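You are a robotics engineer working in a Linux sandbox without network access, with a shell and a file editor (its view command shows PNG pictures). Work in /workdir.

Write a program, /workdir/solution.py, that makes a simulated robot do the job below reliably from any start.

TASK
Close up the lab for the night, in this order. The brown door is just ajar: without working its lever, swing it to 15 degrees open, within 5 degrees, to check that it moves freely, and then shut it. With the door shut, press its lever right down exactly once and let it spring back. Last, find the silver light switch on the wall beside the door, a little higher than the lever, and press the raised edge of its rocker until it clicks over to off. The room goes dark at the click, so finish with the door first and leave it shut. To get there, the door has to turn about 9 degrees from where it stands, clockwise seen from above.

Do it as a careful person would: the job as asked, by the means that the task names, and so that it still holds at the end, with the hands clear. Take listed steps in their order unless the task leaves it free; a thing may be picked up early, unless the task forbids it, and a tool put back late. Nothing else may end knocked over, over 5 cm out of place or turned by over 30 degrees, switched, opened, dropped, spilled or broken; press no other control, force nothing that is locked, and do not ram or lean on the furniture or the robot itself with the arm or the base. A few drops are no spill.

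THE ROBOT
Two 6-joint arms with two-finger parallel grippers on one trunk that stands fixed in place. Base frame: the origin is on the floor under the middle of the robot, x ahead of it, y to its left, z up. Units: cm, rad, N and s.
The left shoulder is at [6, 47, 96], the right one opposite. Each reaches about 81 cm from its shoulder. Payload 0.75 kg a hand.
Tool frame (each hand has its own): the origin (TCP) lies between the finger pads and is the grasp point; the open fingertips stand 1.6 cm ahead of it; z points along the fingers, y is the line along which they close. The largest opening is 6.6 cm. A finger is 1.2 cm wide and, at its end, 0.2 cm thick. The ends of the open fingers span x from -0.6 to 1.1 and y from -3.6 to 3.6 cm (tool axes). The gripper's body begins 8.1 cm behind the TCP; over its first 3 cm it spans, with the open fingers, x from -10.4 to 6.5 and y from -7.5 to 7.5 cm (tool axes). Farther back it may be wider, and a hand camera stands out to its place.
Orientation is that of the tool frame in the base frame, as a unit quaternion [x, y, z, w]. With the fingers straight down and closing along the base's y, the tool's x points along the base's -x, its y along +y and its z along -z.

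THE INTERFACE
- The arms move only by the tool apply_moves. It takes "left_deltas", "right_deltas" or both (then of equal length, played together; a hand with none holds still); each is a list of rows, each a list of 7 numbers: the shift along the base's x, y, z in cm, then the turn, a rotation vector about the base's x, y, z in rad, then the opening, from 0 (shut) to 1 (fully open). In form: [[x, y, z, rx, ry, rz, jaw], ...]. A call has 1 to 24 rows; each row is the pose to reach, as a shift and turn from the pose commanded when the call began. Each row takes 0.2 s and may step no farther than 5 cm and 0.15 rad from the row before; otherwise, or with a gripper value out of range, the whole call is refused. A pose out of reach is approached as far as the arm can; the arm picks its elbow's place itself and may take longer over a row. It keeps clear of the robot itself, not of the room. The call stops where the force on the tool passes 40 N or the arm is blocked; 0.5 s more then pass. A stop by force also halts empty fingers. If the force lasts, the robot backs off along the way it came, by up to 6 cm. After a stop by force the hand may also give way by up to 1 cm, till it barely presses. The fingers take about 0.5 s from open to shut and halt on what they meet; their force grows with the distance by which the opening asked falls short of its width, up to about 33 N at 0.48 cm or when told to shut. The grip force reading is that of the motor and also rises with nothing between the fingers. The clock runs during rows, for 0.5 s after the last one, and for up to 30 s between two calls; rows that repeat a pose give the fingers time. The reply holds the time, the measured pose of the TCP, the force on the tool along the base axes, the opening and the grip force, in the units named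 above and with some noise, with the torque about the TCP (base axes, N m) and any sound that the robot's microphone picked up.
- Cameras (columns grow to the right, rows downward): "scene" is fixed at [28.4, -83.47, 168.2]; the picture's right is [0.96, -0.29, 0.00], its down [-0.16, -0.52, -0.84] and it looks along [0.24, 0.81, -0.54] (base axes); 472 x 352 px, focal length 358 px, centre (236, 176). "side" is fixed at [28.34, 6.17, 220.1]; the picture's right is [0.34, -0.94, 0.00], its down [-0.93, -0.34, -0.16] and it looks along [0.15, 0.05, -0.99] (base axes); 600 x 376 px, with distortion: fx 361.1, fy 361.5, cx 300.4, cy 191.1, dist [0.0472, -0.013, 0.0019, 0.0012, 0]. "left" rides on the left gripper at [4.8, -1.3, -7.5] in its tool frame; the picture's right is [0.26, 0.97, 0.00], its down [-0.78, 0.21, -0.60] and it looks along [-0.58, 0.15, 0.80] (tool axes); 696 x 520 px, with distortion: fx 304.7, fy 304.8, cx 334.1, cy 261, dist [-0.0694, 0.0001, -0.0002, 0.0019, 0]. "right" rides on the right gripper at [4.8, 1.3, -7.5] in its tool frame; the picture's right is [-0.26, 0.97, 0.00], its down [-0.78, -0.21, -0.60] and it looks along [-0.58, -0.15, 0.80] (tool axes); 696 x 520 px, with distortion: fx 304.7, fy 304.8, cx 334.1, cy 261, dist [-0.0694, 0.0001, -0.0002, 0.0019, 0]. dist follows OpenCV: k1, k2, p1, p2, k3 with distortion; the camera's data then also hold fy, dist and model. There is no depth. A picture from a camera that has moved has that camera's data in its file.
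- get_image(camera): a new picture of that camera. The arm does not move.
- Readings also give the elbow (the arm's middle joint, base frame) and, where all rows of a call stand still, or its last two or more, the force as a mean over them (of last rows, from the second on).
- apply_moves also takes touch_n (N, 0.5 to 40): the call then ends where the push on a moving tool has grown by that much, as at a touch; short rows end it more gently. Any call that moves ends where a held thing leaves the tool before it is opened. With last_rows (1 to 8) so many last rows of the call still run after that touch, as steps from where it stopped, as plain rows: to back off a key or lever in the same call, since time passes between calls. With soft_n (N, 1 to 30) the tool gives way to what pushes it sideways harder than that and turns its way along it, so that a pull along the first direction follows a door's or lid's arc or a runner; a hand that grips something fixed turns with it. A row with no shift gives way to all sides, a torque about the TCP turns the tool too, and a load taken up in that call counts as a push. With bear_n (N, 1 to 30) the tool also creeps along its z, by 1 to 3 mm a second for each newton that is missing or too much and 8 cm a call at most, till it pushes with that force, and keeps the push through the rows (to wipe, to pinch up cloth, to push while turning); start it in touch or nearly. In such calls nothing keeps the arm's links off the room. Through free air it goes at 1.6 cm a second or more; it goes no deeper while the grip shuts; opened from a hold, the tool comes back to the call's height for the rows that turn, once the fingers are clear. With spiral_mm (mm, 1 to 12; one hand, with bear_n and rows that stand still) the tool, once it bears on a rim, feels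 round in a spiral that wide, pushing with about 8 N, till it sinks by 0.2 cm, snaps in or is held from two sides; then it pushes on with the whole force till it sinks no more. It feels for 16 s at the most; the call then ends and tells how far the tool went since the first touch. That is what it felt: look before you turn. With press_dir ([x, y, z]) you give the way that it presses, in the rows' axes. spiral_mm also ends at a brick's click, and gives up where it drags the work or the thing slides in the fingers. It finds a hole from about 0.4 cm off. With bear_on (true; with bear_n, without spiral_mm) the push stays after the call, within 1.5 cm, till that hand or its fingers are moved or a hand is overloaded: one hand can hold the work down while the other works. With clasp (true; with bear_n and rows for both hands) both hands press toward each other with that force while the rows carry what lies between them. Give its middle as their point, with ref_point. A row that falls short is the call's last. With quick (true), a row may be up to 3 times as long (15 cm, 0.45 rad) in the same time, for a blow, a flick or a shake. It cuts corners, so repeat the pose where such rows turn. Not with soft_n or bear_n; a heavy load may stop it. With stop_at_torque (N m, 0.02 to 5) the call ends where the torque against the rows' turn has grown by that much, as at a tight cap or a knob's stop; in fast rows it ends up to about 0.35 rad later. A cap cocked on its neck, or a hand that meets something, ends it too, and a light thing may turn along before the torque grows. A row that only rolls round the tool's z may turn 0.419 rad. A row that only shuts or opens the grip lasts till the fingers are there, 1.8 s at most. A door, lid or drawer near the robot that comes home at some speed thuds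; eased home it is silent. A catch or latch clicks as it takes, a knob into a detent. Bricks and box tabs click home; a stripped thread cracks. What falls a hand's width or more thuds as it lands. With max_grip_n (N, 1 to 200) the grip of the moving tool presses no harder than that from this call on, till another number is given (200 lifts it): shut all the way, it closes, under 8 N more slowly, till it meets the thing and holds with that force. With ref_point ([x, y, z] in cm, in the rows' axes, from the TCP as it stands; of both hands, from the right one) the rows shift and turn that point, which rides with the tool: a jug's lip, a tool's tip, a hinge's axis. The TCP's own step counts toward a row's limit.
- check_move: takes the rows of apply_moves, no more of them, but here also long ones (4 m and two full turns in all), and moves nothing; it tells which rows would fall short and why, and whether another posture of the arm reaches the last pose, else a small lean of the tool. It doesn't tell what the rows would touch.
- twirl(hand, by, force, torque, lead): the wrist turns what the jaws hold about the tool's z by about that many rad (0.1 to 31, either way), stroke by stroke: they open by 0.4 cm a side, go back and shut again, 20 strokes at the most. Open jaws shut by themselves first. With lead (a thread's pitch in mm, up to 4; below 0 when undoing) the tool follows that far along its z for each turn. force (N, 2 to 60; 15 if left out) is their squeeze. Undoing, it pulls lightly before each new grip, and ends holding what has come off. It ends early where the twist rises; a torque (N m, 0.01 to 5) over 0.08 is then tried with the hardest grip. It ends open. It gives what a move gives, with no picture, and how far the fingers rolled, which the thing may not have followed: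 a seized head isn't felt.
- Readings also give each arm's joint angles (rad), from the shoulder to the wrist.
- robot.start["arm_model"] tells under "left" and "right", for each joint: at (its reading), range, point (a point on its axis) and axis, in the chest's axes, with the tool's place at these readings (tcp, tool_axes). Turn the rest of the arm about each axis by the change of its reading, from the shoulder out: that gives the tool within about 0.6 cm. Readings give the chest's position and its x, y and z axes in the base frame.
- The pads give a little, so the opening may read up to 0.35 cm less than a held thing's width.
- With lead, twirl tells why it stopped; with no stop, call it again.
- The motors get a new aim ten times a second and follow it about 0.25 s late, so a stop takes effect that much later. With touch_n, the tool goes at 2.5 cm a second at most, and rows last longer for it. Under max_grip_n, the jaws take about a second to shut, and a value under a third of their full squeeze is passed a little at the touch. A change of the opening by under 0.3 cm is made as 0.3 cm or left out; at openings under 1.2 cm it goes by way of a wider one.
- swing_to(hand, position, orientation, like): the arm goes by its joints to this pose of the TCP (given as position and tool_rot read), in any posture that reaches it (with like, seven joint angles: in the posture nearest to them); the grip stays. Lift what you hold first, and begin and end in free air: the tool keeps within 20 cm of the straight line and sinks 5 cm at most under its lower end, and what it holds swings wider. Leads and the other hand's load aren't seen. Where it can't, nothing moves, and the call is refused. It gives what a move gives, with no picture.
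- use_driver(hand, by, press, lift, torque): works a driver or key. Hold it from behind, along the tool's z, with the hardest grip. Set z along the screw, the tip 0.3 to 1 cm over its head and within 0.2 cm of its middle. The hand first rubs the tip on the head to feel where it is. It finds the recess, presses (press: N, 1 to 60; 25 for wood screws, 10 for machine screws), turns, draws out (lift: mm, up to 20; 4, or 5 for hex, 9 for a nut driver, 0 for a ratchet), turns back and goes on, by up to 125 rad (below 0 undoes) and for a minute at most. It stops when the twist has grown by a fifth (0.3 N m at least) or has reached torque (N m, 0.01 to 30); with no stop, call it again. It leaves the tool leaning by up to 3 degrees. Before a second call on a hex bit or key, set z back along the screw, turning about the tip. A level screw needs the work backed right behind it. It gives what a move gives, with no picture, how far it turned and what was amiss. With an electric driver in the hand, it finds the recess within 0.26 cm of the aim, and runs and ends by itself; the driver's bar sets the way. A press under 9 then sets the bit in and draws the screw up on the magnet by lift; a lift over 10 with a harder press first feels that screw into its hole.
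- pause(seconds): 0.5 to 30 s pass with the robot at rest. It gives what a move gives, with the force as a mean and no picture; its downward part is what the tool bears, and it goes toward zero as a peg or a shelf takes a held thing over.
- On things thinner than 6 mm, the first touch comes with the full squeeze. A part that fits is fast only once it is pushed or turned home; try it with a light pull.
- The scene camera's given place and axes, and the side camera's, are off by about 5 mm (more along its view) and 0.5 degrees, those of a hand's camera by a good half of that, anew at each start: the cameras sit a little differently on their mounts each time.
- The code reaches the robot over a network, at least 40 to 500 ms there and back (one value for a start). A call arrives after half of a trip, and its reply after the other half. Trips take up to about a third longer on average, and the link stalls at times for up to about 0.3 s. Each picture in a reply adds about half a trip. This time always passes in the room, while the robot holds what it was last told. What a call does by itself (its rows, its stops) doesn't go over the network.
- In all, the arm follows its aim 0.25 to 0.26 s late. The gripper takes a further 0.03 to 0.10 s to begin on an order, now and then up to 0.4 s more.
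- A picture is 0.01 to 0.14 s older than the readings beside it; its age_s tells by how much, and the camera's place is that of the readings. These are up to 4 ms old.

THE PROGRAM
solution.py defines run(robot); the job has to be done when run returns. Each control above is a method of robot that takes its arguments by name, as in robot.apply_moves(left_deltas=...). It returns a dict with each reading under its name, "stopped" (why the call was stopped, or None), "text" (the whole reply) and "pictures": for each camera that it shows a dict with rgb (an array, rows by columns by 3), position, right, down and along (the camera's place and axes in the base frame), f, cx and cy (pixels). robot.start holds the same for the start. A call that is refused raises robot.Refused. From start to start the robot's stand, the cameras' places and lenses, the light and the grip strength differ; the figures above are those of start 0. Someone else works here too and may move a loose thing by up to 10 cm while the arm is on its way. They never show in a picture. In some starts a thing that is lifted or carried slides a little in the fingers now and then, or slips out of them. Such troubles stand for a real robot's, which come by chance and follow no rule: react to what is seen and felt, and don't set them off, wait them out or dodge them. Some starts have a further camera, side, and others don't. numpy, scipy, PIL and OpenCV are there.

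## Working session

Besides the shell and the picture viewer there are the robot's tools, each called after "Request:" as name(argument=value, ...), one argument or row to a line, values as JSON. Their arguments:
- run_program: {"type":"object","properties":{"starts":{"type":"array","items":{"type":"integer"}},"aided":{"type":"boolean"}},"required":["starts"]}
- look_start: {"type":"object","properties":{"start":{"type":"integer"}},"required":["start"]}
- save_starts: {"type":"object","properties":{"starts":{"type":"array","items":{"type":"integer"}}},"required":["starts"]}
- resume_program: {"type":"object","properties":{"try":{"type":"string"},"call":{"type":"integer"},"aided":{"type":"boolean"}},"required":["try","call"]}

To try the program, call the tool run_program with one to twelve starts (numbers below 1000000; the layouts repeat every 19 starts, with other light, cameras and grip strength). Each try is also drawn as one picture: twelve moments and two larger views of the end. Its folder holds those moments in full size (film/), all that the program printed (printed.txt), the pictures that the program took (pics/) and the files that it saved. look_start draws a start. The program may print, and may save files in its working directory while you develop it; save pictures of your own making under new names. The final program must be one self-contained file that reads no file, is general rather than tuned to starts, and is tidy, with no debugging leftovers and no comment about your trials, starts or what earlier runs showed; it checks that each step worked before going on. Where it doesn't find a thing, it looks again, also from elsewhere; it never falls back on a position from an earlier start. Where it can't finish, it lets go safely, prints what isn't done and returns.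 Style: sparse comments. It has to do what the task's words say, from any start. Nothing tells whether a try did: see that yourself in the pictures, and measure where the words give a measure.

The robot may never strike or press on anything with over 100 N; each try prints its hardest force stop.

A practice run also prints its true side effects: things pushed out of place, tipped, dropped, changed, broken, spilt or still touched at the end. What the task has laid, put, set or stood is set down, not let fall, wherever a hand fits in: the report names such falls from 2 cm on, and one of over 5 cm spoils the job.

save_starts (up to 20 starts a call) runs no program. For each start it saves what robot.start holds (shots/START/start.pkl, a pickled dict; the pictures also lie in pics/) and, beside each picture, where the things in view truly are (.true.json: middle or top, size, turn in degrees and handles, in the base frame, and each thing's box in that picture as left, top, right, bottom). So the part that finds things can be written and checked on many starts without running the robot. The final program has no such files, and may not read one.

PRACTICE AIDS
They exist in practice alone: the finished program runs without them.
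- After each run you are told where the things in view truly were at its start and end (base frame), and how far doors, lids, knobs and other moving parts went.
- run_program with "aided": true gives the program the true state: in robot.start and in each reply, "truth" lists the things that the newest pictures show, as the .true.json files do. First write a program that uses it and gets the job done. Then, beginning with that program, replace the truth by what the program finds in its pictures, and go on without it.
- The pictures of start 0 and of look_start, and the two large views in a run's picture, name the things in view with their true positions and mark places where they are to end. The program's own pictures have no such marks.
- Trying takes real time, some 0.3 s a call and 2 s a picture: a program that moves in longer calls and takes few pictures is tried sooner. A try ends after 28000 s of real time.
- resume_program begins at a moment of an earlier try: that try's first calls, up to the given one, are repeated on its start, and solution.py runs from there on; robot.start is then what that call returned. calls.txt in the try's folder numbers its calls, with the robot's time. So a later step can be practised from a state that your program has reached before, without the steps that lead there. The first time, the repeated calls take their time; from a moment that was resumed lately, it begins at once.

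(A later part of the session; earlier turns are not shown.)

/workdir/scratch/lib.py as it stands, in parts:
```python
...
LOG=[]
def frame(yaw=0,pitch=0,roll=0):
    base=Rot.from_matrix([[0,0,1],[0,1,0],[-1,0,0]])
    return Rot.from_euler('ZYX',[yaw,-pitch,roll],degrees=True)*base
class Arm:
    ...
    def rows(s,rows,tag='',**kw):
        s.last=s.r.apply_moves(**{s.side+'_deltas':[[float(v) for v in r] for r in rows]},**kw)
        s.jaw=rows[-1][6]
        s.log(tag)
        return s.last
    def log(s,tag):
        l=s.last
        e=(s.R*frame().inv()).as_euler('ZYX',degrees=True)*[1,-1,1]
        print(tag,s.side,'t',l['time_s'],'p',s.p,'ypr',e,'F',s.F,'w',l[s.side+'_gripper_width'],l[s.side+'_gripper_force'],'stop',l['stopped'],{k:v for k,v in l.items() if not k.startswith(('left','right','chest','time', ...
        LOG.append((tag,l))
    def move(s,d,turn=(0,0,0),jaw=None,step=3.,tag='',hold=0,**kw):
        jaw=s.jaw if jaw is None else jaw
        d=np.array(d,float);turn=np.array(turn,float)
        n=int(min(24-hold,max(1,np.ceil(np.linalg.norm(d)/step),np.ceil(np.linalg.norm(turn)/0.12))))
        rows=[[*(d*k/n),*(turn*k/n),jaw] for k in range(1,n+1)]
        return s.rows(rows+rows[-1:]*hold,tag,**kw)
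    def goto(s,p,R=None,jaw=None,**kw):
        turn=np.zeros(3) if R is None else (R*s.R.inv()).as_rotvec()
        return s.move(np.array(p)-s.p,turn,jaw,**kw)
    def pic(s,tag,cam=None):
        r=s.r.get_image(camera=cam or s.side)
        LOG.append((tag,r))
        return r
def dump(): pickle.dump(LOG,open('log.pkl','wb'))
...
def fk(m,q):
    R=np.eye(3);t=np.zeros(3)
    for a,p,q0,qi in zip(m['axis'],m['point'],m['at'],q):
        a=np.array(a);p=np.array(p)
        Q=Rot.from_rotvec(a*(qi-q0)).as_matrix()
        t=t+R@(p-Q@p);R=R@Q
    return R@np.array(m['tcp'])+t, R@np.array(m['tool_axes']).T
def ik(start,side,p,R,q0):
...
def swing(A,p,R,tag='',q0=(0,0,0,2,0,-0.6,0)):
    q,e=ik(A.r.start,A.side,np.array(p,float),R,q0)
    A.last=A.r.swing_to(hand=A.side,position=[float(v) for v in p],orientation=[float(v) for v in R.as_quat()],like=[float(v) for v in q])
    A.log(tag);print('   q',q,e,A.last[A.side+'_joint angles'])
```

View /workdir/scratch/sheet.png

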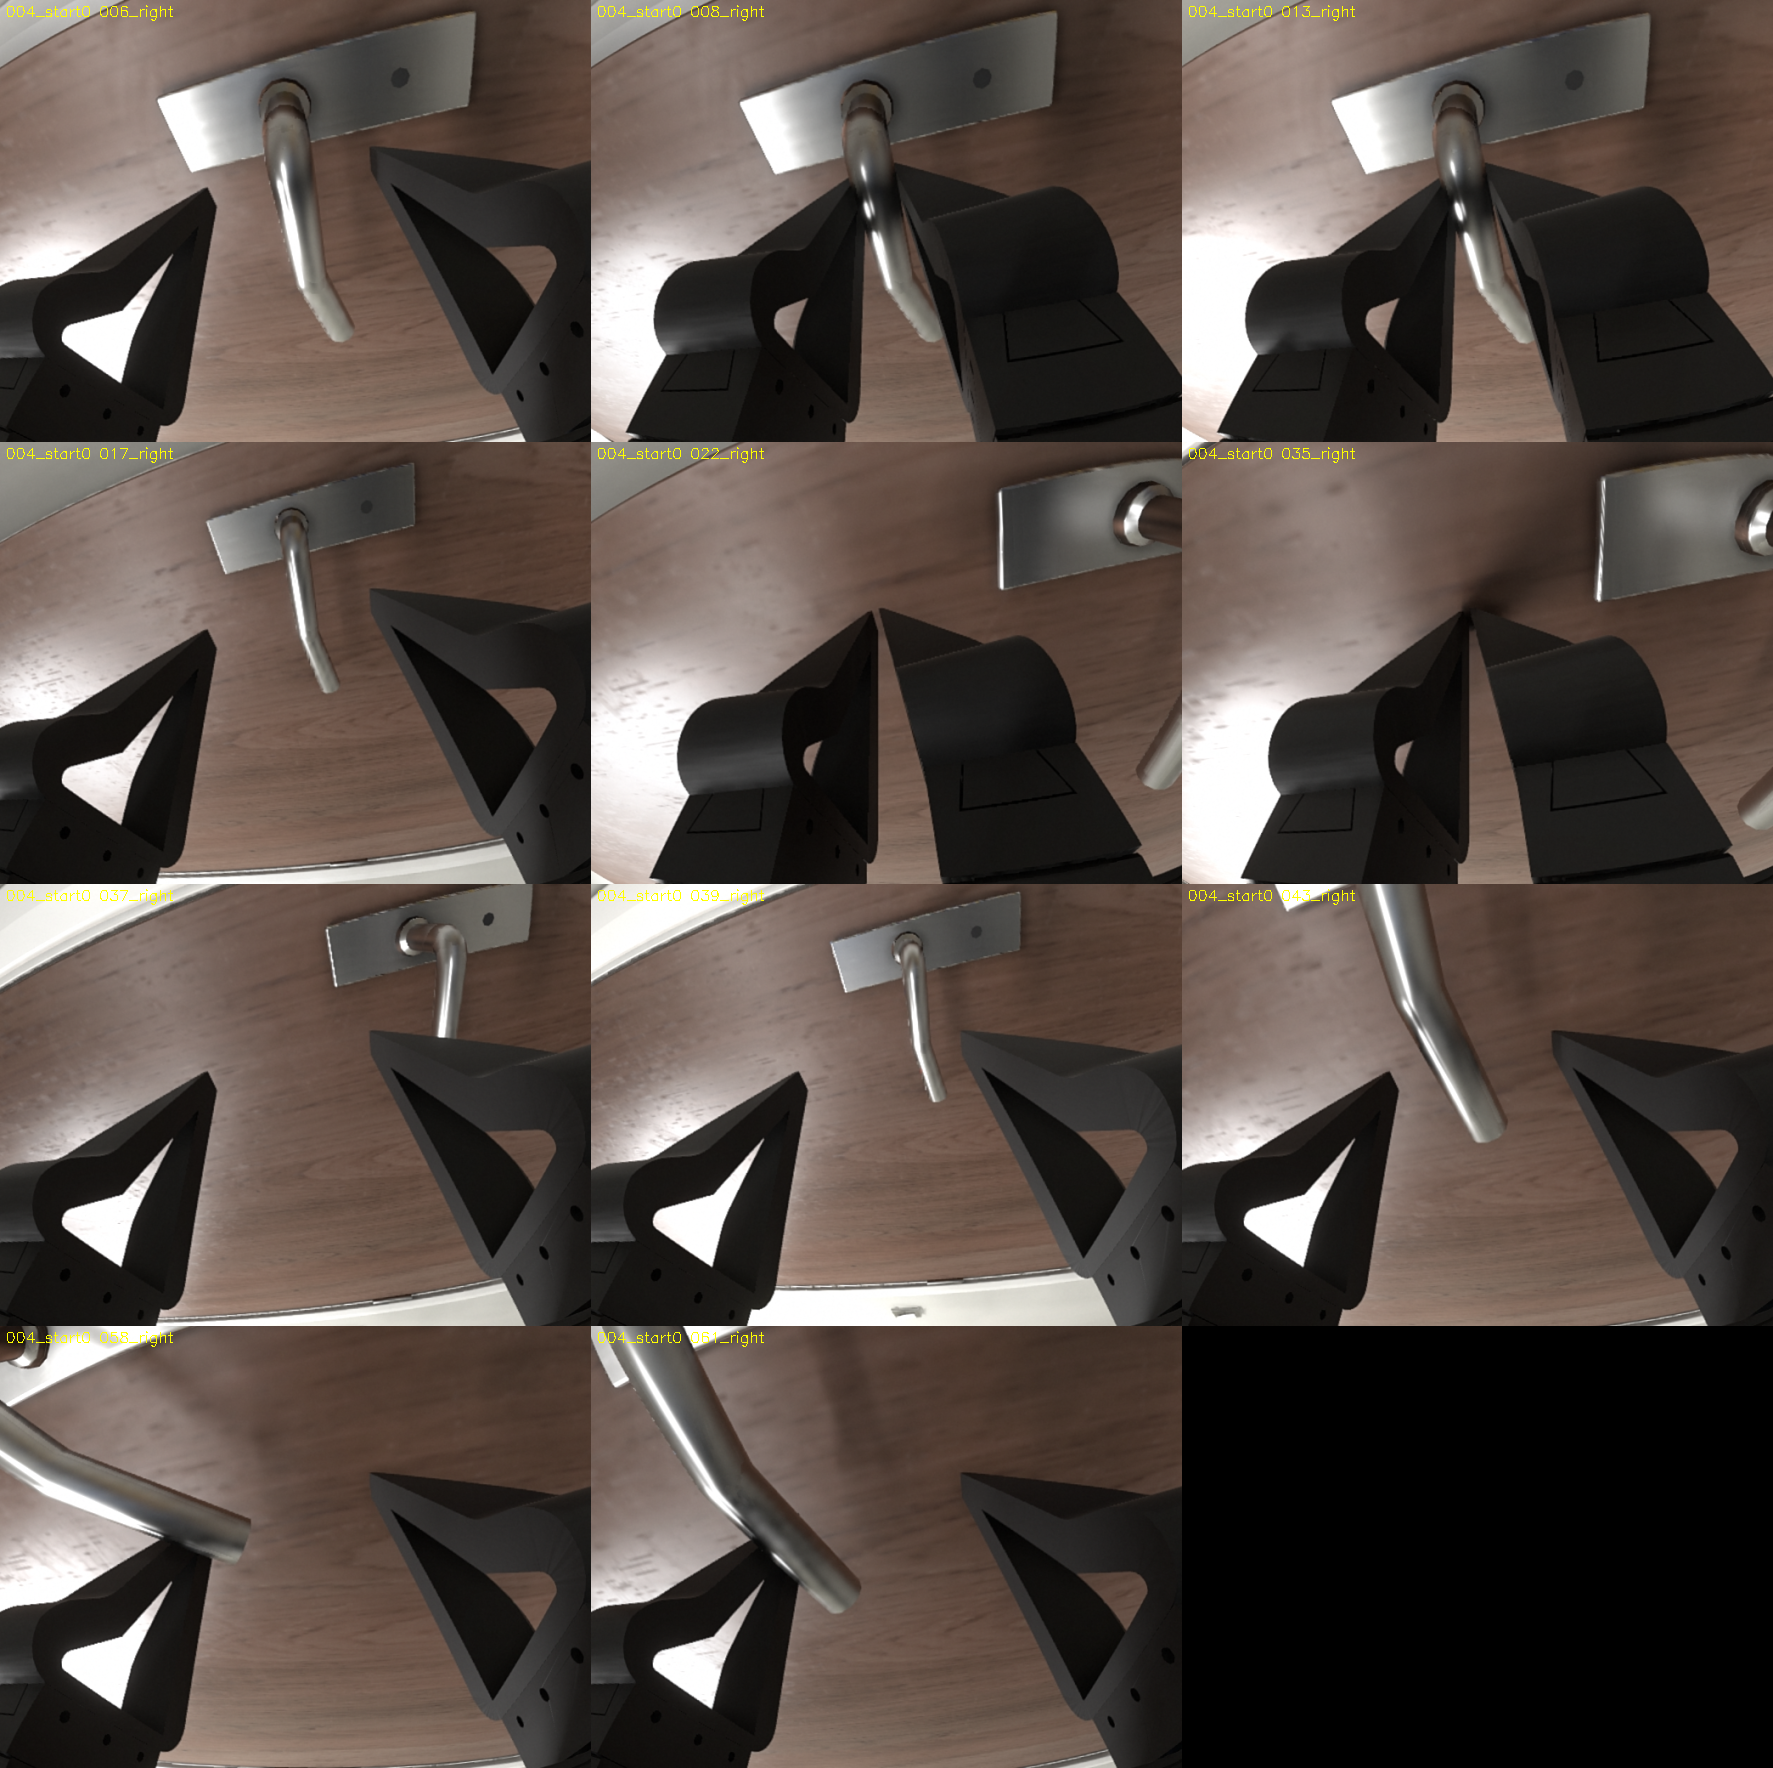

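```bash
cd /workdir; grep ^push runs/004_start0/printed.txt | cut -c1-12,250-500; sed -n 14,26p runs/004_start0/calls.txt
cat > scratch/e4.py <<'E'
def run(robot):
    R=Arm(robot,'right')
    R.log('s')
    for k in range(16):
        R.move([0.2,0,0],step=0.04,tag='slow')
        if R.last['stopped']: print(R.last['text'][:400]);break
E
cat scratch/lib.py scratch/e4.py > solution.py
```

```text
push12 right
push8 right 
push4 right 
push2 right 
push1 right  the measured one {'stops so far': '1, the hardest at 40 N'} [('door', 1.3), (' lever', 6.8), ('rocker', 7.0)]
push0.5 righow the measured one {'stops so far': '2, the hardest at 40 N'} [('door', 1.1), (' lever', 12.2), ('rocker', 7.0)]
push0 right the measured one {'stops so far': '3, the hardest at 40 N'} [('door', 1.0), (' lever', 20.3), ('rocker', 7.0)]
push-0.5 rignow the measured one {'heard': 'click', 'stops so far': '4, the hardest at 43 N'} [('door', 0.6), (' lever', 26.7), ('rocker', 7.0)]
push-1 right now the measured one {'heard': 'thud', 'stops so far': '5, the hardest at 51 N'} [('door', -0.0), (' lever', -0.0), ('rocker', 7.0)]
14 19.3 s get_image
15 22.0 s pause
16 23.4 s apply_moves
17 24.8 s apply_moves
18 24.9 s get_image
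19 27.7 s apply_moves
20 30.4 s apply_moves
21 32.9 s apply_moves
22 34.6 s apply_moves
23 36.0 s apply_moves
24 37.2 s apply_moves
25 38.4 s apply_moves
26 39.6 s apply_moves
```

Request:
resume_program(
  try="runs/004_start0",
  call=22,
  aided=true,
)

```text
start 0: the program ran to its end; ended at 42 s after 5 calls; force stops 1, the hardest at 40 N; side effects: flush door leaf is still touched; picture: runs/005_start0/film.png
truly, at the start (base frame, cm): door middle [73.1, -15.0, 99.9], turned to 6.0 degrees (shut 0.0, open 100.0); door lever middle [70.1, -43.7, 102.1], turned to -0.0 degrees (shut 0.0, open 40.0); light switch rocker middle [73.4, 50.0, 119.3], turned to 7.0 degrees (shut -7.0, open 7.0)
truly, at the end (base frame, cm): door middle [76.2, -15.0, 99.9], turned to 1.4 degrees (shut 0.0, open 100.0); door lever middle [75.5, -43.9, 102.0], turned to 0.3 degrees (shut 0.0, open 40.0); light switch rocker middle [73.4, 50.0, 119.3], turned to 7.0 degrees (shut -7.0, open 7.0)
truly, parts that move: door turns from 0 (shut) to 100 (open) degrees: 6 at the start, 1.4 to 14.5 on the way, 1.4 at the end; door lever turns from 0 (shut) to 40 (open) degrees: -0 at the start, -0 to 3 on the way, 0.3 at the end; light switch rocker turns from -7 (shut) to 7 (open) degrees: 7 at the start, 7 to 7 on the way, 7 at the end
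 [0.0, 0.0, 0.0], [-0.0008, 1.0, 0.0], [-0.9486, -0.0008, -0.3165], [-0.0009, 1.0, 0.0004], [0.008, -0.0003, 1.0]], 'slides': [False, False, False, False, False, False, False], 'tcp': [30.05, 47.03, 19.81], 'tool_axes': [[-1.0, 0.0014, 0.0072], [0.0014, 1.0, 0.0003], [-0.0072, 0.0003, -1.0]]}, 'right': {'at': [-0.00052, -0.33615, 0.0, 1.58493, 0.00087, 1.90136, 0.00227], 'range': [[-3.05433, 3.05433], [-1.81514, 1.22173], [0.0, 0.0], [0.03491, 3.10669], [-3.05433, 3.05433], [-1.8326, 2.19911], [-3.05433, 3.05433]], 'point': [[6.0, -47.0, -4.81], [6.0, -47.0, 0.0], [6.0, -47.0, 0.0], [1.73, -47.0, 30.29], [20.7, -47.01, 36.62], [30.19, -47.01, 39.78], [30.1, -47.01, 29.31]], 'axis': [[0.0, 0.0, 1.0], [0.0006, 1.0, 0.0], [0.0, 0.0, 0.0], [0.0006, 1.0, 0.0], [0.9486, -0.0006, 0.3165], [0.0003, 1.0, 0.0009], [-0.0085, 0.0009, -1.0]], 'slides': [False, False, False, False, False, False, False], 'tcp': [30.02, -47.0, 19.81], 'tool_axes': [[-1.0, 0.0033, 0.0077], [0.0033, 1.0, 0.0009], [-0.0077, 0.0009, -1.0]]}}} [('door', 1.9), (' lever', -0.0), ('rocker', 7.0)]
slow right t 36.2 p [ 71.64 -46.38 111.99] ypr [ -4.14  -1.13 -85.62] F [-20.8   0.7  -2.9] w 0.28 0.1 stop None {} [('door', 1.8), (' lever', -0.0), ('rocker', 7.0)]
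slow right t 37.8 p [ 71.85 -46.41 111.97] ypr [ -4.14  -1.13 -85.62] F [-20.    2.3  -1.6] w 0.28 0.0 stop None {} [('door', 1.6), (' lever', -0.0), ('rocker', 7.0)]
slow right t 39.3 p [ 72.08 -46.42 112.01] ypr [ -4.14  -1.13 -85.62] F [-23.8   0.2  -3.3] w 0.28 0.0 stop None {} [('door', 1.5), (' lever', -0.0), ('rocker', 7.0)]
slow right t 41.0 p [ 72.14 -46.4  111.99] ypr [ -4.14  -1.36 -85.63] F [-38.9   2.1  -4.5] w 0.26 0.1 stop None {} [('door', 1.4), (' lever', 0.0), ('rocker', 7.0)]
slow right t 42.1 p [ 72.14 -46.41 111.98] ypr [ -4.25  -1.48 -85.64] F [-3.9 -0.8  0.9] w 0.28 0.1 stop stopped in row 3 (right hand): the force on the tool passed its limit at 40 N (the readings are from after the stop); the commanded pose is now the measured one {'stops so far': '1, the hardest at 40 N'} [('door', 1.4), (' lever', 0.3), ('rocker', 7.0)]
time_s: 42.1
left_position: [30.01, 47.07, 115.81]
left_tool_rot: [0.0, 1.0, -0.001, -0.005]
left_ft_force: [-0.5, -0.2, -0.5]
left_torque: [0.03, -0.01, 0.01]
left_gripper_width: 6.6
left_gripper_force: 0.0
left_joint angles: [-0.003, -0.335, 0.0, 1.583, 0.002, 1.904, -0.003]
left_elbow: [1.82, 47.0, 126.29]
right_position: [72.14, -46.41, 111.98]
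right_tool_rot: [-0.467, 0.543, -0.493, 0.494]
ri
```

```bash
cd /workdir; sed -i "s/'truth','pictures'))/'truth','pictures','arm_model'))/" scratch/lib.py
cat > scratch/e4.py <<'E'
def run(robot):
    R=Arm(robot,'right')
    R.log('s')
    for b in (10,15,20,25,25,30,30):
        R.rows([[0,0,0,0,0,0,R.jaw]]*8,tag='bear%d'%b,bear_n=b)
        print([l for l in R.last['text'].split('\n') if not l.startswith(('left','right','chest','time'))])
E
cat scratch/lib.py scratch/e4.py > solution.py
```

```text
(no output)
```

Request:
resume_program(
  try="runs/004_start0",
  call=22,
  aided=true,
)

```text
start 0: the program ran to its end; ended at 44 s after 7 calls; force stops 7, the hardest at 48 N; side effects: none; picture: runs/006_start0/film.png
truly, at the start (base frame, cm): door middle [73.1, -15.0, 99.9], turned to 6.0 degrees (shut 0.0, open 100.0); door lever middle [70.1, -43.7, 102.1], turned to -0.0 degrees (shut 0.0, open 40.0); light switch rocker middle [73.4, 50.0, 119.3], turned to 7.0 degrees (shut -7.0, open 7.0)
truly, at the end (base frame, cm): door middle [77.2, -15.0, 99.9], turned to -0.0 degrees (shut 0.0, open 100.0); door lever middle [77.2, -43.9, 102.1], turned to -0.0 degrees (shut 0.0, open 40.0); light switch rocker middle [73.4, 50.0, 119.3], turned to 7.0 degrees (shut -7.0, open 7.0)
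truly, parts that move: door turns from 0 (shut) to 100 (open) degrees: 6 at the start, -0 to 6 on the way, -0 at the end; door lever turns from 0 (shut) to 40 (open) degrees: -0 at the start, -0 to 25.5 on the way, -0 at the end; light switch rocker turns from -7 (shut) to 7 (open) degrees: 7 at the start, 7 to 7 on the way, 7 at the end
 the hardest at 40 N', 'stopped in row 4 (right hand): the force on the tool passed its limit at 40 N (the readings are from after the stop); the commanded pose is now the measured one']
bear25 right t 40.6 p [ 72.59 -46.4  111.97] ypr [ -3.82  -1.98 -85.59] F [10.   0.3  3.3] w 0.3 0.5 stop stopped in row 4 (right hand): the force on the tool passed its limit at 40 N (the readings are from after the stop); the commanded pose is now the measured one {'stops so far': '4, the hardest at 40 N'} [('door', 1.1), (' lever', 16.0), ('rocker', 7.0)]
['stops so far: 4, the hardest at 40 N', 'stopped in row 4 (right hand): the force on the tool passed its limit at 40 N (the readings are from after the stop); the commanded pose is now the measured one']
bear25 right t 41.9 p [ 72.69 -46.38 112.01] ypr [ -3.63  -2.72 -85.67] F [-8.2  0.5  0.6] w 0.23 0.2 stop stopped in row 4 (right hand): the force on the tool passed its limit at 40 N (the readings are from after the stop); the commanded pose is now the measured one {'stops so far': '5, the hardest at 40 N'} [('door', 1.0), (' lever', 16.6), ('rocker', 7.0)]
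['stops so far: 5, the hardest at 40 N', 'stopped in row 4 (right hand): the force on the tool passed its limit at 40 N (the readings are from after the stop); the commanded pose is now the measured one']
bear30 right t 43.0 p [ 72.87 -46.38 112.02] ypr [ -3.5   -3.06 -85.68] F [ 8.9 -0.5  3.3] w 0.3 1.3 stop stopped in row 3 (right hand): the force on the tool passed its limit at 40 N (the readings are from after the stop); the commanded pose is now the measured one {'stops so far': '6, the hardest at 40 N'} [('door', 0.8), (' lever', 25.5), ('rocker', 7.0)]
['stops so far: 6, the hardest at 40 N', 'stopped in row 3 (right hand): the force on the tool passed its limit at 40 N (the readings are from after the stop); the commanded pose is now the measured one']
bear30 right t 44.2 p [ 73.27 -46.34 111.58] ypr [ -3.29  -4.02 -85.75] F [16.4 -0.8  1.7] w 0.28 0.1 stop stopped in row 3 (right hand): the force on the tool passed its limit at 48 N (the readings are from after the stop); the commanded pose is now the measured one {'heard': 'click, thud', 'stops so far': '7, the hardest at 48 N'} [('door', -0.0), (' lever', -0.0), ('rocker', 7.0)]
['heard: click, thud', 'stops so far: 7, the hardest at 48 N', 'stopped in row 3 (right hand): the force on the tool passed its limit at 48 N (the readings are from after the stop); the commanded pose is now the measured one']
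```

```bash
cd /workdir; cat > scratch/e4.py <<'E'
def run(robot):
    R=Arm(robot,'right')
    R.log('s')
    R.goto([73.8,-46.45,112],frame(-2.5,-1.6,-85.6),step=1.0,tag='push')
    R.last=robot.pause(seconds=1);R.log('pause')
E
cat scratch/lib.py scratch/e4.py > solution.py
```

```text
(no output)
```

Request:
resume_program(
  try="runs/004_start0",
  call=20,
  aided=true,
)

```text
start 0: the program ran to its end; ended at 35 s after 2 calls; force stops 1, the hardest at 40 N; side effects: none; picture: runs/007_start0/film.png
truly, at the start (base frame, cm): door middle [73.1, -15.0, 99.9], turned to 6.0 degrees (shut 0.0, open 100.0); door lever middle [70.1, -43.7, 102.1], turned to -0.0 degrees (shut 0.0, open 40.0); light switch rocker middle [73.4, 50.0, 119.3], turned to 7.0 degrees (shut -7.0, open 7.0)
truly, at the end (base frame, cm): door middle [77.0, -15.0, 99.9], turned to 0.3 degrees (shut 0.0, open 100.0); door lever middle [76.8, -44.3, 100.3], turned to 26.5 degrees (shut 0.0, open 40.0); light switch rocker middle [73.4, 50.0, 119.3], turned to 7.0 degrees (shut -7.0, open 7.0)
truly, parts that move: door turns from 0 (shut) to 100 (open) degrees: 6 at the start, 0.3 to 14.5 on the way, 0.3 at the end; door lever turns from 0 (shut) to 40 (open) degrees: -0 at the start, -0 to 26.5 on the way, 26.5 at the end; light switch rocker turns from -7 (shut) to 7 (open) degrees: 7 at the start, 7 to 7 on the way, 7 at the end
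s right t 30.4 p [ 64.19 -45.6  111.94] ypr [-10.55  -1.86 -85.51] F [-16.6   0.1  -1.2] w 0.28 0.0 stop None {} [('door', 7.9), (' lever', -0.0), ('rocker', 7.0)]
push right t 33.0 p [ 73.02 -46.32 110.89] ypr [ -3.37  -3.17 -85.45] F [19.5 -1.9 -0.3] w 0.28 0.0 stop stopped in row 10 (right hand): the force on the tool passed its limit at 40 N (the readings are from after the stop); the commanded pose is now the measured one {'heard': 'click', 'stops so far': '1, the hardest at 40 N'} [('door', 0.3), (' lever', 26.5), ('rocker', 7.0)]
pause right t 34.6 p [ 72.97 -46.23 110.82] ypr [ -3.14  -3.17 -85.44] F [18.1  0.5  0.4] w 0.28 0.1 stop None {'stops so far': '1, the hardest at 40 N'} [('door', 0.3), (' lever', 26.5), ('rocker', 7.0)]
```

```bash
cd /workdir; sed -i 's/step=1.0/step=1.7/' scratch/e4.py; cat scratch/lib.py scratch/e4.py > solution.py
```

```text
(no output)
```

Request:
resume_program(
  try="runs/004_start0",
  call=20,
  aided=true,
)

```text
start 0: the program ran to its end; ended at 34 s after 2 calls; force stops 1, the hardest at 40 N; side effects: none; picture: runs/008_start0/film.png
truly, at the start (base frame, cm): door middle [73.1, -15.0, 99.9], turned to 6.0 degrees (shut 0.0, open 100.0); door lever middle [70.1, -43.7, 102.1], turned to -0.0 degrees (shut 0.0, open 40.0); light switch rocker middle [73.4, 50.0, 119.3], turned to 7.0 degrees (shut -7.0, open 7.0)
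truly, at the end (base frame, cm): door middle [77.2, -15.0, 99.9], turned to 0.0 degrees (shut 0.0, open 100.0); door lever middle [77.2, -43.9, 102.1], turned to -0.0 degrees (shut 0.0, open 40.0); light switch rocker middle [73.4, 50.0, 119.3], turned to 7.0 degrees (shut -7.0, open 7.0)
truly, parts that move: door turns from 0 (shut) to 100 (open) degrees: 6 at the start, 0 to 7.9 on the way, 0 at the end; door lever turns from 0 (shut) to 40 (open) degrees: -0 at the start, -0 to -0 on the way, -0 at the end; light switch rocker turns from -7 (shut) to 7 (open) degrees: 7 at the start, 7 to 7 on the way, 7 at the end
s right t 30.4 p [ 64.19 -45.6  111.94] ypr [-10.55  -1.86 -85.51] F [-16.6   0.1  -1.2] w 0.28 0.0 stop None {} [('door', 7.9), (' lever', -0.0), ('rocker', 7.0)]
push right t 32.4 p [ 73.3  -46.38 110.57] ypr [ -2.77  -3.62 -85.1 ] F [23.1 -2.2 -1.3] w 0.28 0.0 stop stopped in row 6 (right hand): the force on the tool passed its limit at 40 N (the readings are from after the stop); the commanded pose is now the measured one {'heard': 'click, thud', 'stops so far': '1, the hardest at 40 N'} [('door', 0.0), (' lever', -0.0), ('rocker', 7.0)]
pause right t 34.0 p [ 73.26 -46.37 110.53] ypr [ -2.77  -3.62 -85.1 ] F [20.9 -2.5 -2.8] w 0.28 0.1 stop None {'stops so far': '1, the hardest at 40 N'} [('door', 0.0), (' lever', -0.0), ('rocker', 7.0)]
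```

```bash
cd /workdir; sed -i 's/step=1.7/step=2.5/' scratch/e4.py; cat scratch/lib.py scratch/e4.py > solution.py
```

```text
(no output)
```

Request:
resume_program(
  try="runs/004_start0",
  call=20,
  aided=true,
)

```text
start 0: the program ran to its end; ended at 34 s after 2 calls; force stops 1, the hardest at 40 N; side effects: none; picture: runs/009_start0/film.png
truly, at the start (base frame, cm): door middle [73.1, -15.0, 99.9], turned to 6.0 degrees (shut 0.0, open 100.0); door lever middle [70.1, -43.7, 102.1], turned to -0.0 degrees (shut 0.0, open 40.0); light switch rocker middle [73.4, 50.0, 119.3], turned to 7.0 degrees (shut -7.0, open 7.0)
truly, at the end (base frame, cm): door middle [77.2, -15.0, 99.9], turned to 0.1 degrees (shut 0.0, open 100.0); door lever middle [77.1, -43.9, 102.1], turned to -0.0 degrees (shut 0.0, open 40.0); light switch rocker middle [73.4, 50.0, 119.3], turned to 7.0 degrees (shut -7.0, open 7.0)
truly, parts that move: door turns from 0 (shut) to 100 (open) degrees: 6 at the start, 0.1 to 7.9 on the way, 0.1 at the end; door lever turns from 0 (shut) to 40 (open) degrees: -0 at the start, -0 to -0 on the way, -0 at the end; light switch rocker turns from -7 (shut) to 7 (open) degrees: 7 at the start, 7 to 7 on the way, 7 at the end
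s right t 30.4 p [ 64.19 -45.6  111.94] ypr [-10.55  -1.86 -85.51] F [-16.6   0.1  -1.2] w 0.28 0.0 stop None {} [('door', 7.9), (' lever', -0.0), ('rocker', 7.0)]
push right t 32.0 p [ 73.55 -46.37 110.63] ypr [ -2.56  -3.04 -84.96] F [22.8 -2.1 -1. ] w 0.28 0.0 stop stopped in row 4 (right hand): the force on the tool passed its limit at 40 N (the readings are from after the stop); the commanded pose is now the measured one {'heard': 'click, thud', 'stops so far': '1, the hardest at 40 N'} [('door', 0.1), (' lever', -0.0), ('rocker', 7.0)]
pause right t 33.6 p [ 73.49 -46.37 110.52] ypr [ -2.61  -3.22 -84.91] F [21.4 -1.8 -0.5] w 0.28 0.1 stop None {'stops so far': '1, the hardest at 40 N'} [('door', 0.1), (' lever', -0.0), ('rocker', 7.0)]
```

```bash
cd /workdir; cat > scratch/t2.py <<'E'
import pickle,cv2,numpy as np
def brown(rgb):
    l=np.log(cv2.GaussianBlur(rgb.astype(np.float32),(0,0),0.8)+8)
    return l[...,0]-1.4*l[...,1]+0.4*l[...,2]
ims=[pickle.load(open(f'shots/{s}/start.pkl','rb'))['pictures']['right']['rgb'] for s in (0,5,11,13,8)]
ims+=[cv2.imread(f)[...,::-1] for f in ('runs/003_start0/pics/004_right.png','runs/004_start0/pics/017_right.png','runs/004_start0/pics/039_right.png','runs/004_start0/pics/006_right.png')]
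o=[cv2.resize(cv2.applyColorMap(np.clip((brown(i)+.1)/.45*255,0,255).astype('u1'),cv2.COLORMAP_TURBO),None,fx=.75,fy=.75) for i in ims]
cv2.imwrite('scratch/c.png',np.vstack([np.hstack(o[i:i+3]) for i in(0,3,6)]))
exec(open('scratch/lib.py').read())
d=pickle.load(open('shots/0/start.pkl','rb'))
for side,p,a in [('left',(53.5,50,117.3),(0,10,0)),('left',(50,50,112),(0,5,0)),('right',(49,-46,102),(-8,0,-90)),('left',(45,47,106),(0,10,0))]:
    q,e=ik(d,side,np.array(p),frame(*a),(0,0,0,2,0,-0.6,0));m=d['arm_model'][side]
    P=np.array([fk(m,np.array(m['at'])*(1-t)+q*t)[0]+[0,0,96] for t in np.linspace(0,1,30)])
    print(p,P.min(0),P.max(0))
E
python3 scratch/t2.py
```

```text
(53.5, 50, 117.3) [ 30.05  47.03 111.77] [ 54.28  50.91 117.29]
(50, 50, 112) [ 30.05  47.03 109.24] [ 51.36  51.18 115.81]
(49, -46, 102) [ 30.02 -47.   101.5 ] [ 51.97 -41.76 115.81]
(45, 47, 106) [ 30.05  47.   103.93] [ 49.98  47.03 115.81]
```

View /workdir/scratch/c.png

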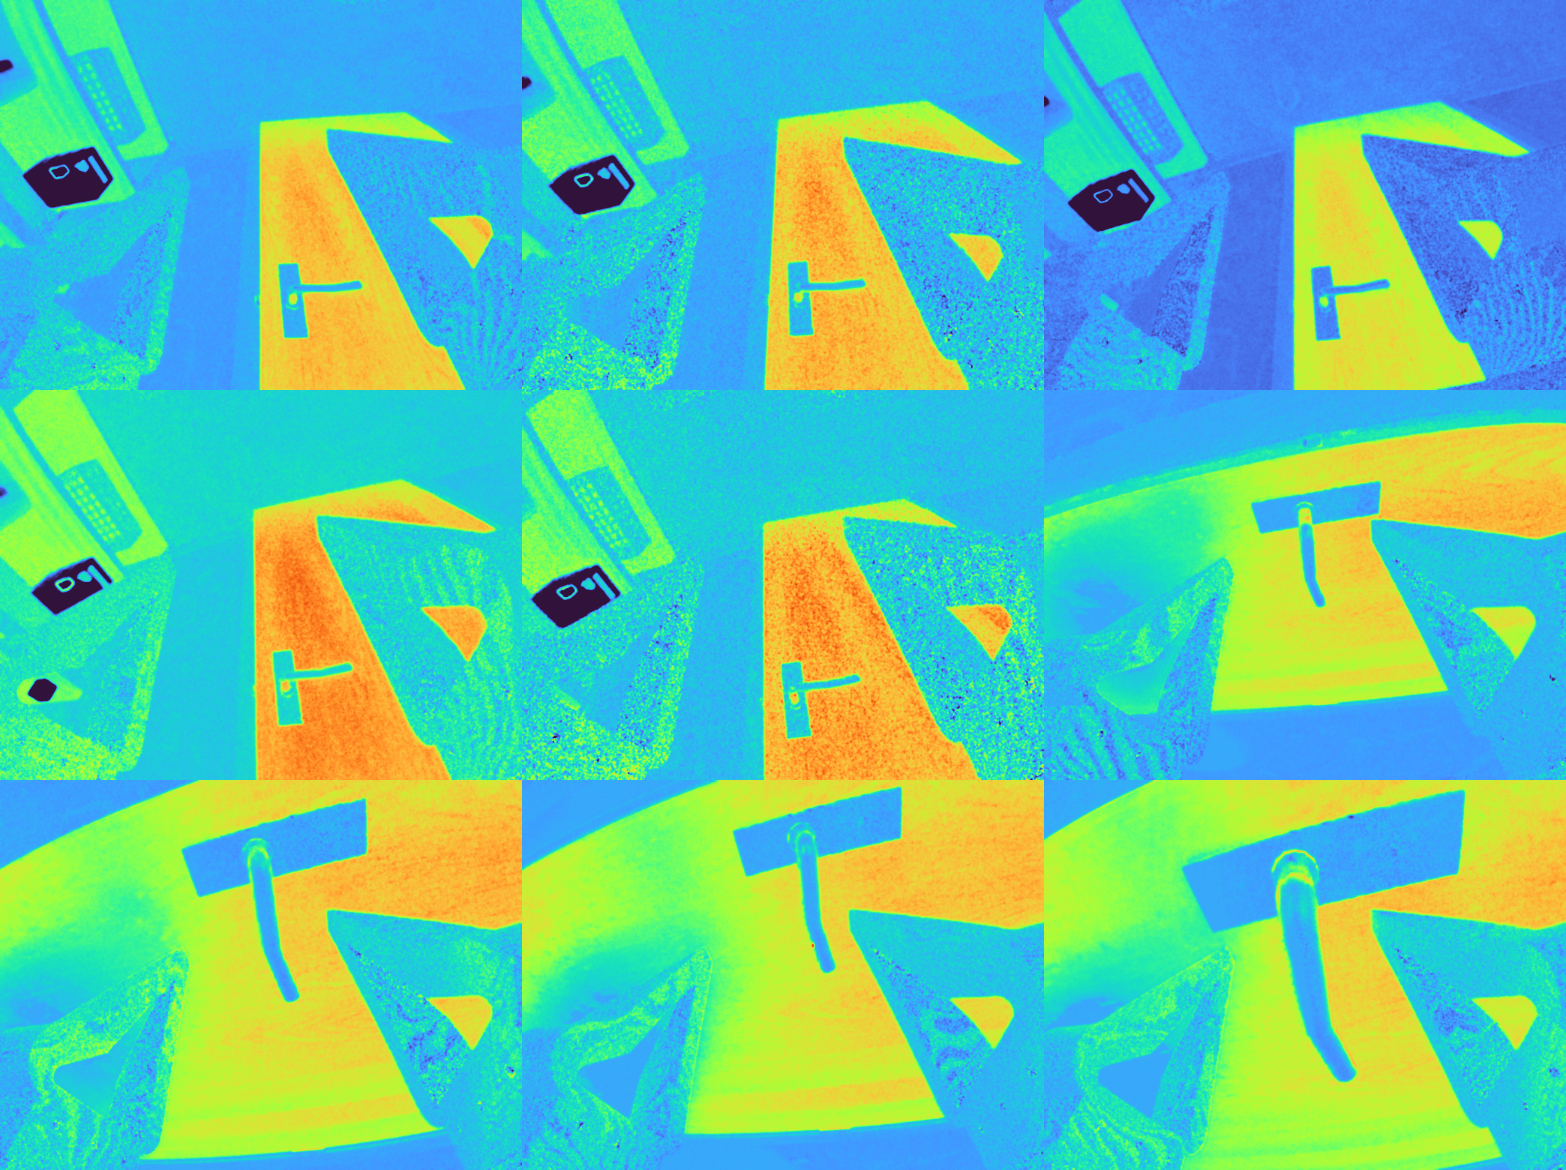

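```bash
cd /workdir; cat > scratch/e5.py <<'E'
def run(robot):
    T={t['name']:t for t in robot.start['truth']}
    H=np.array(T['door']['pivot']);S=np.array(T['light switch rocker']['pivot'])
    LOG.append(('start',robot.start))
    R=Arm(robot,'right');L=Arm(robot,'left')
    def dp(a,v):
        return H+Rot.from_euler('z',-a,degrees=True).apply(np.array(v)+[0.42,-71.95,2])
    ro=frame(-6,0,-90)
    swing(R,dp(6,[-22,1,0]),ro,tag='r1');R.pic('r1')
    R.goto(dp(6,[-15,2,0]),ro,tag='r2');R.pic('r2')
    R.goto(dp(6,[-10,2,0]),ro,tag='r3');R.pic('r3')
    swing(L,[46,47,107],frame(0,10,0),tag='l0')
    L.goto([50,S[1],111],frame(0,10,0),tag='l1');L.pic('l1')
    L.goto(S+[-14,0,-4],frame(0,10,0),tag='l2');L.pic('l2')
    L.goto(S+[-8,0,-2.5],frame(0,10,0),tag='l3');L.pic('l3')
    L.goto(S+[-4.5,0,-2],frame(0,10,0),tag='l4',jaw=0.05,hold=2);L.pic('l4')
    dump()
E
cat scratch/lib.py scratch/e5.py > solution.py
python3 -c "
import pickle
for s in range(19):
    d=pickle.load(open(f'shots/{s}/start.pkl','rb'))
    print(s,[(c,p.get('model'),p['f'],p['cx'],p['cy'],None if 'dist' not in p else p['dist'][:2].tolist()) for c,p in d['pictures'].items() if c in('right','scene')])
" | cut -c1-200
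```

```text
0 [('scene', None, 357.7, 236.0, 176.0, None), ('right', 'radial', 304.7, 334.1, 261.0, [-0.0694, 0.0001])]
1 [('scene', None, 392.5, 236.0, 176.0, None), ('right', 'radial', 304.7, 334.1, 261.0, [-0.0694, 0.0001])]
2 [('scene', None, 331.4, 236.0, 176.0, None), ('right', 'radial', 304.7, 334.1, 261.0, [-0.0694, 0.0001])]
3 [('scene', None, 388.3, 236.0, 176.0, None), ('right', 'radial', 304.7, 334.1, 261.0, [-0.0694, 0.0001])]
4 [('scene', None, 348.7, 236.0, 176.0, None), ('right', 'radial', 304.7, 334.1, 261.0, [-0.0694, 0.0001])]
5 [('scene', None, 483.6, 236.0, 176.0, None), ('right', 'radial', 304.7, 334.1, 261.0, [-0.0694, 0.0001])]
6 [('scene', None, 350.8, 236.0, 176.0, None), ('right', 'radial', 304.7, 334.1, 261.0, [-0.0694, 0.0001])]
7 [('scene', None, 483.6, 236.0, 176.0, None), ('right', 'radial', 304.7, 334.1, 261.0, [-0.0694, 0.0001])]
8 [('scene', None, 365.6, 236.0, 176.0, None), ('right', 'radial', 304.7, 334.1, 261.0, [-0.0694, 0.0001])]
9 [('scene', None, 483.6, 236.0, 176.0, None), ('right', 'radial', 304.7, 334.1, 261.0, [-0.0694, 0.0001])]
10 [('scene', None, 483.6, 236.0, 176.0, None), ('right', 'radial', 304.7, 334.1, 261.0, [-0.0694, 0.0001])]
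11 [('scene', None, 457.2, 236.0, 176.0, None), ('right', 'radial', 304.7, 334.1, 261.0, [-0.0694, 0.0001])]
12 [('scene', None, 367.8, 236.0, 176.0, None), ('right', 'radial', 304.7, 334.1, 261.0, [-0.0694, 0.0001])]
13 [('scene', None, 371.3, 236.0, 176.0, None), ('right', 'radial', 304.7, 334.1, 261.0, [-0.0694, 0.0001])]
14 [('scene', None, 399.7, 236.0, 176.0, None), ('right', 'radial', 304.7, 334.1, 261.0, [-0.0694, 0.0001])]
15 [('scene', None, 333.2, 236.0, 176.0, None), ('right', 'radial', 304.7, 334.1, 261.0, [-0.0694, 0.0001])]
16 [('scene', None, 483.6, 236.0, 176.0, None), ('right', 'radial', 304.7, 334.1, 261.0, [-0.0694, 0.0001])]
17 [('scene', None, 483.6, 236.0, 176.0, None), ('right', 'radial', 304.7, 334.1, 261.0, [-0.0694, 0.0001])]
18 [('scene', None, 369.2, 236.0, 176.0, None), ('right', 'radial', 304.7, 334.1, 261.0, [-0.0694, 0.0001])]
```

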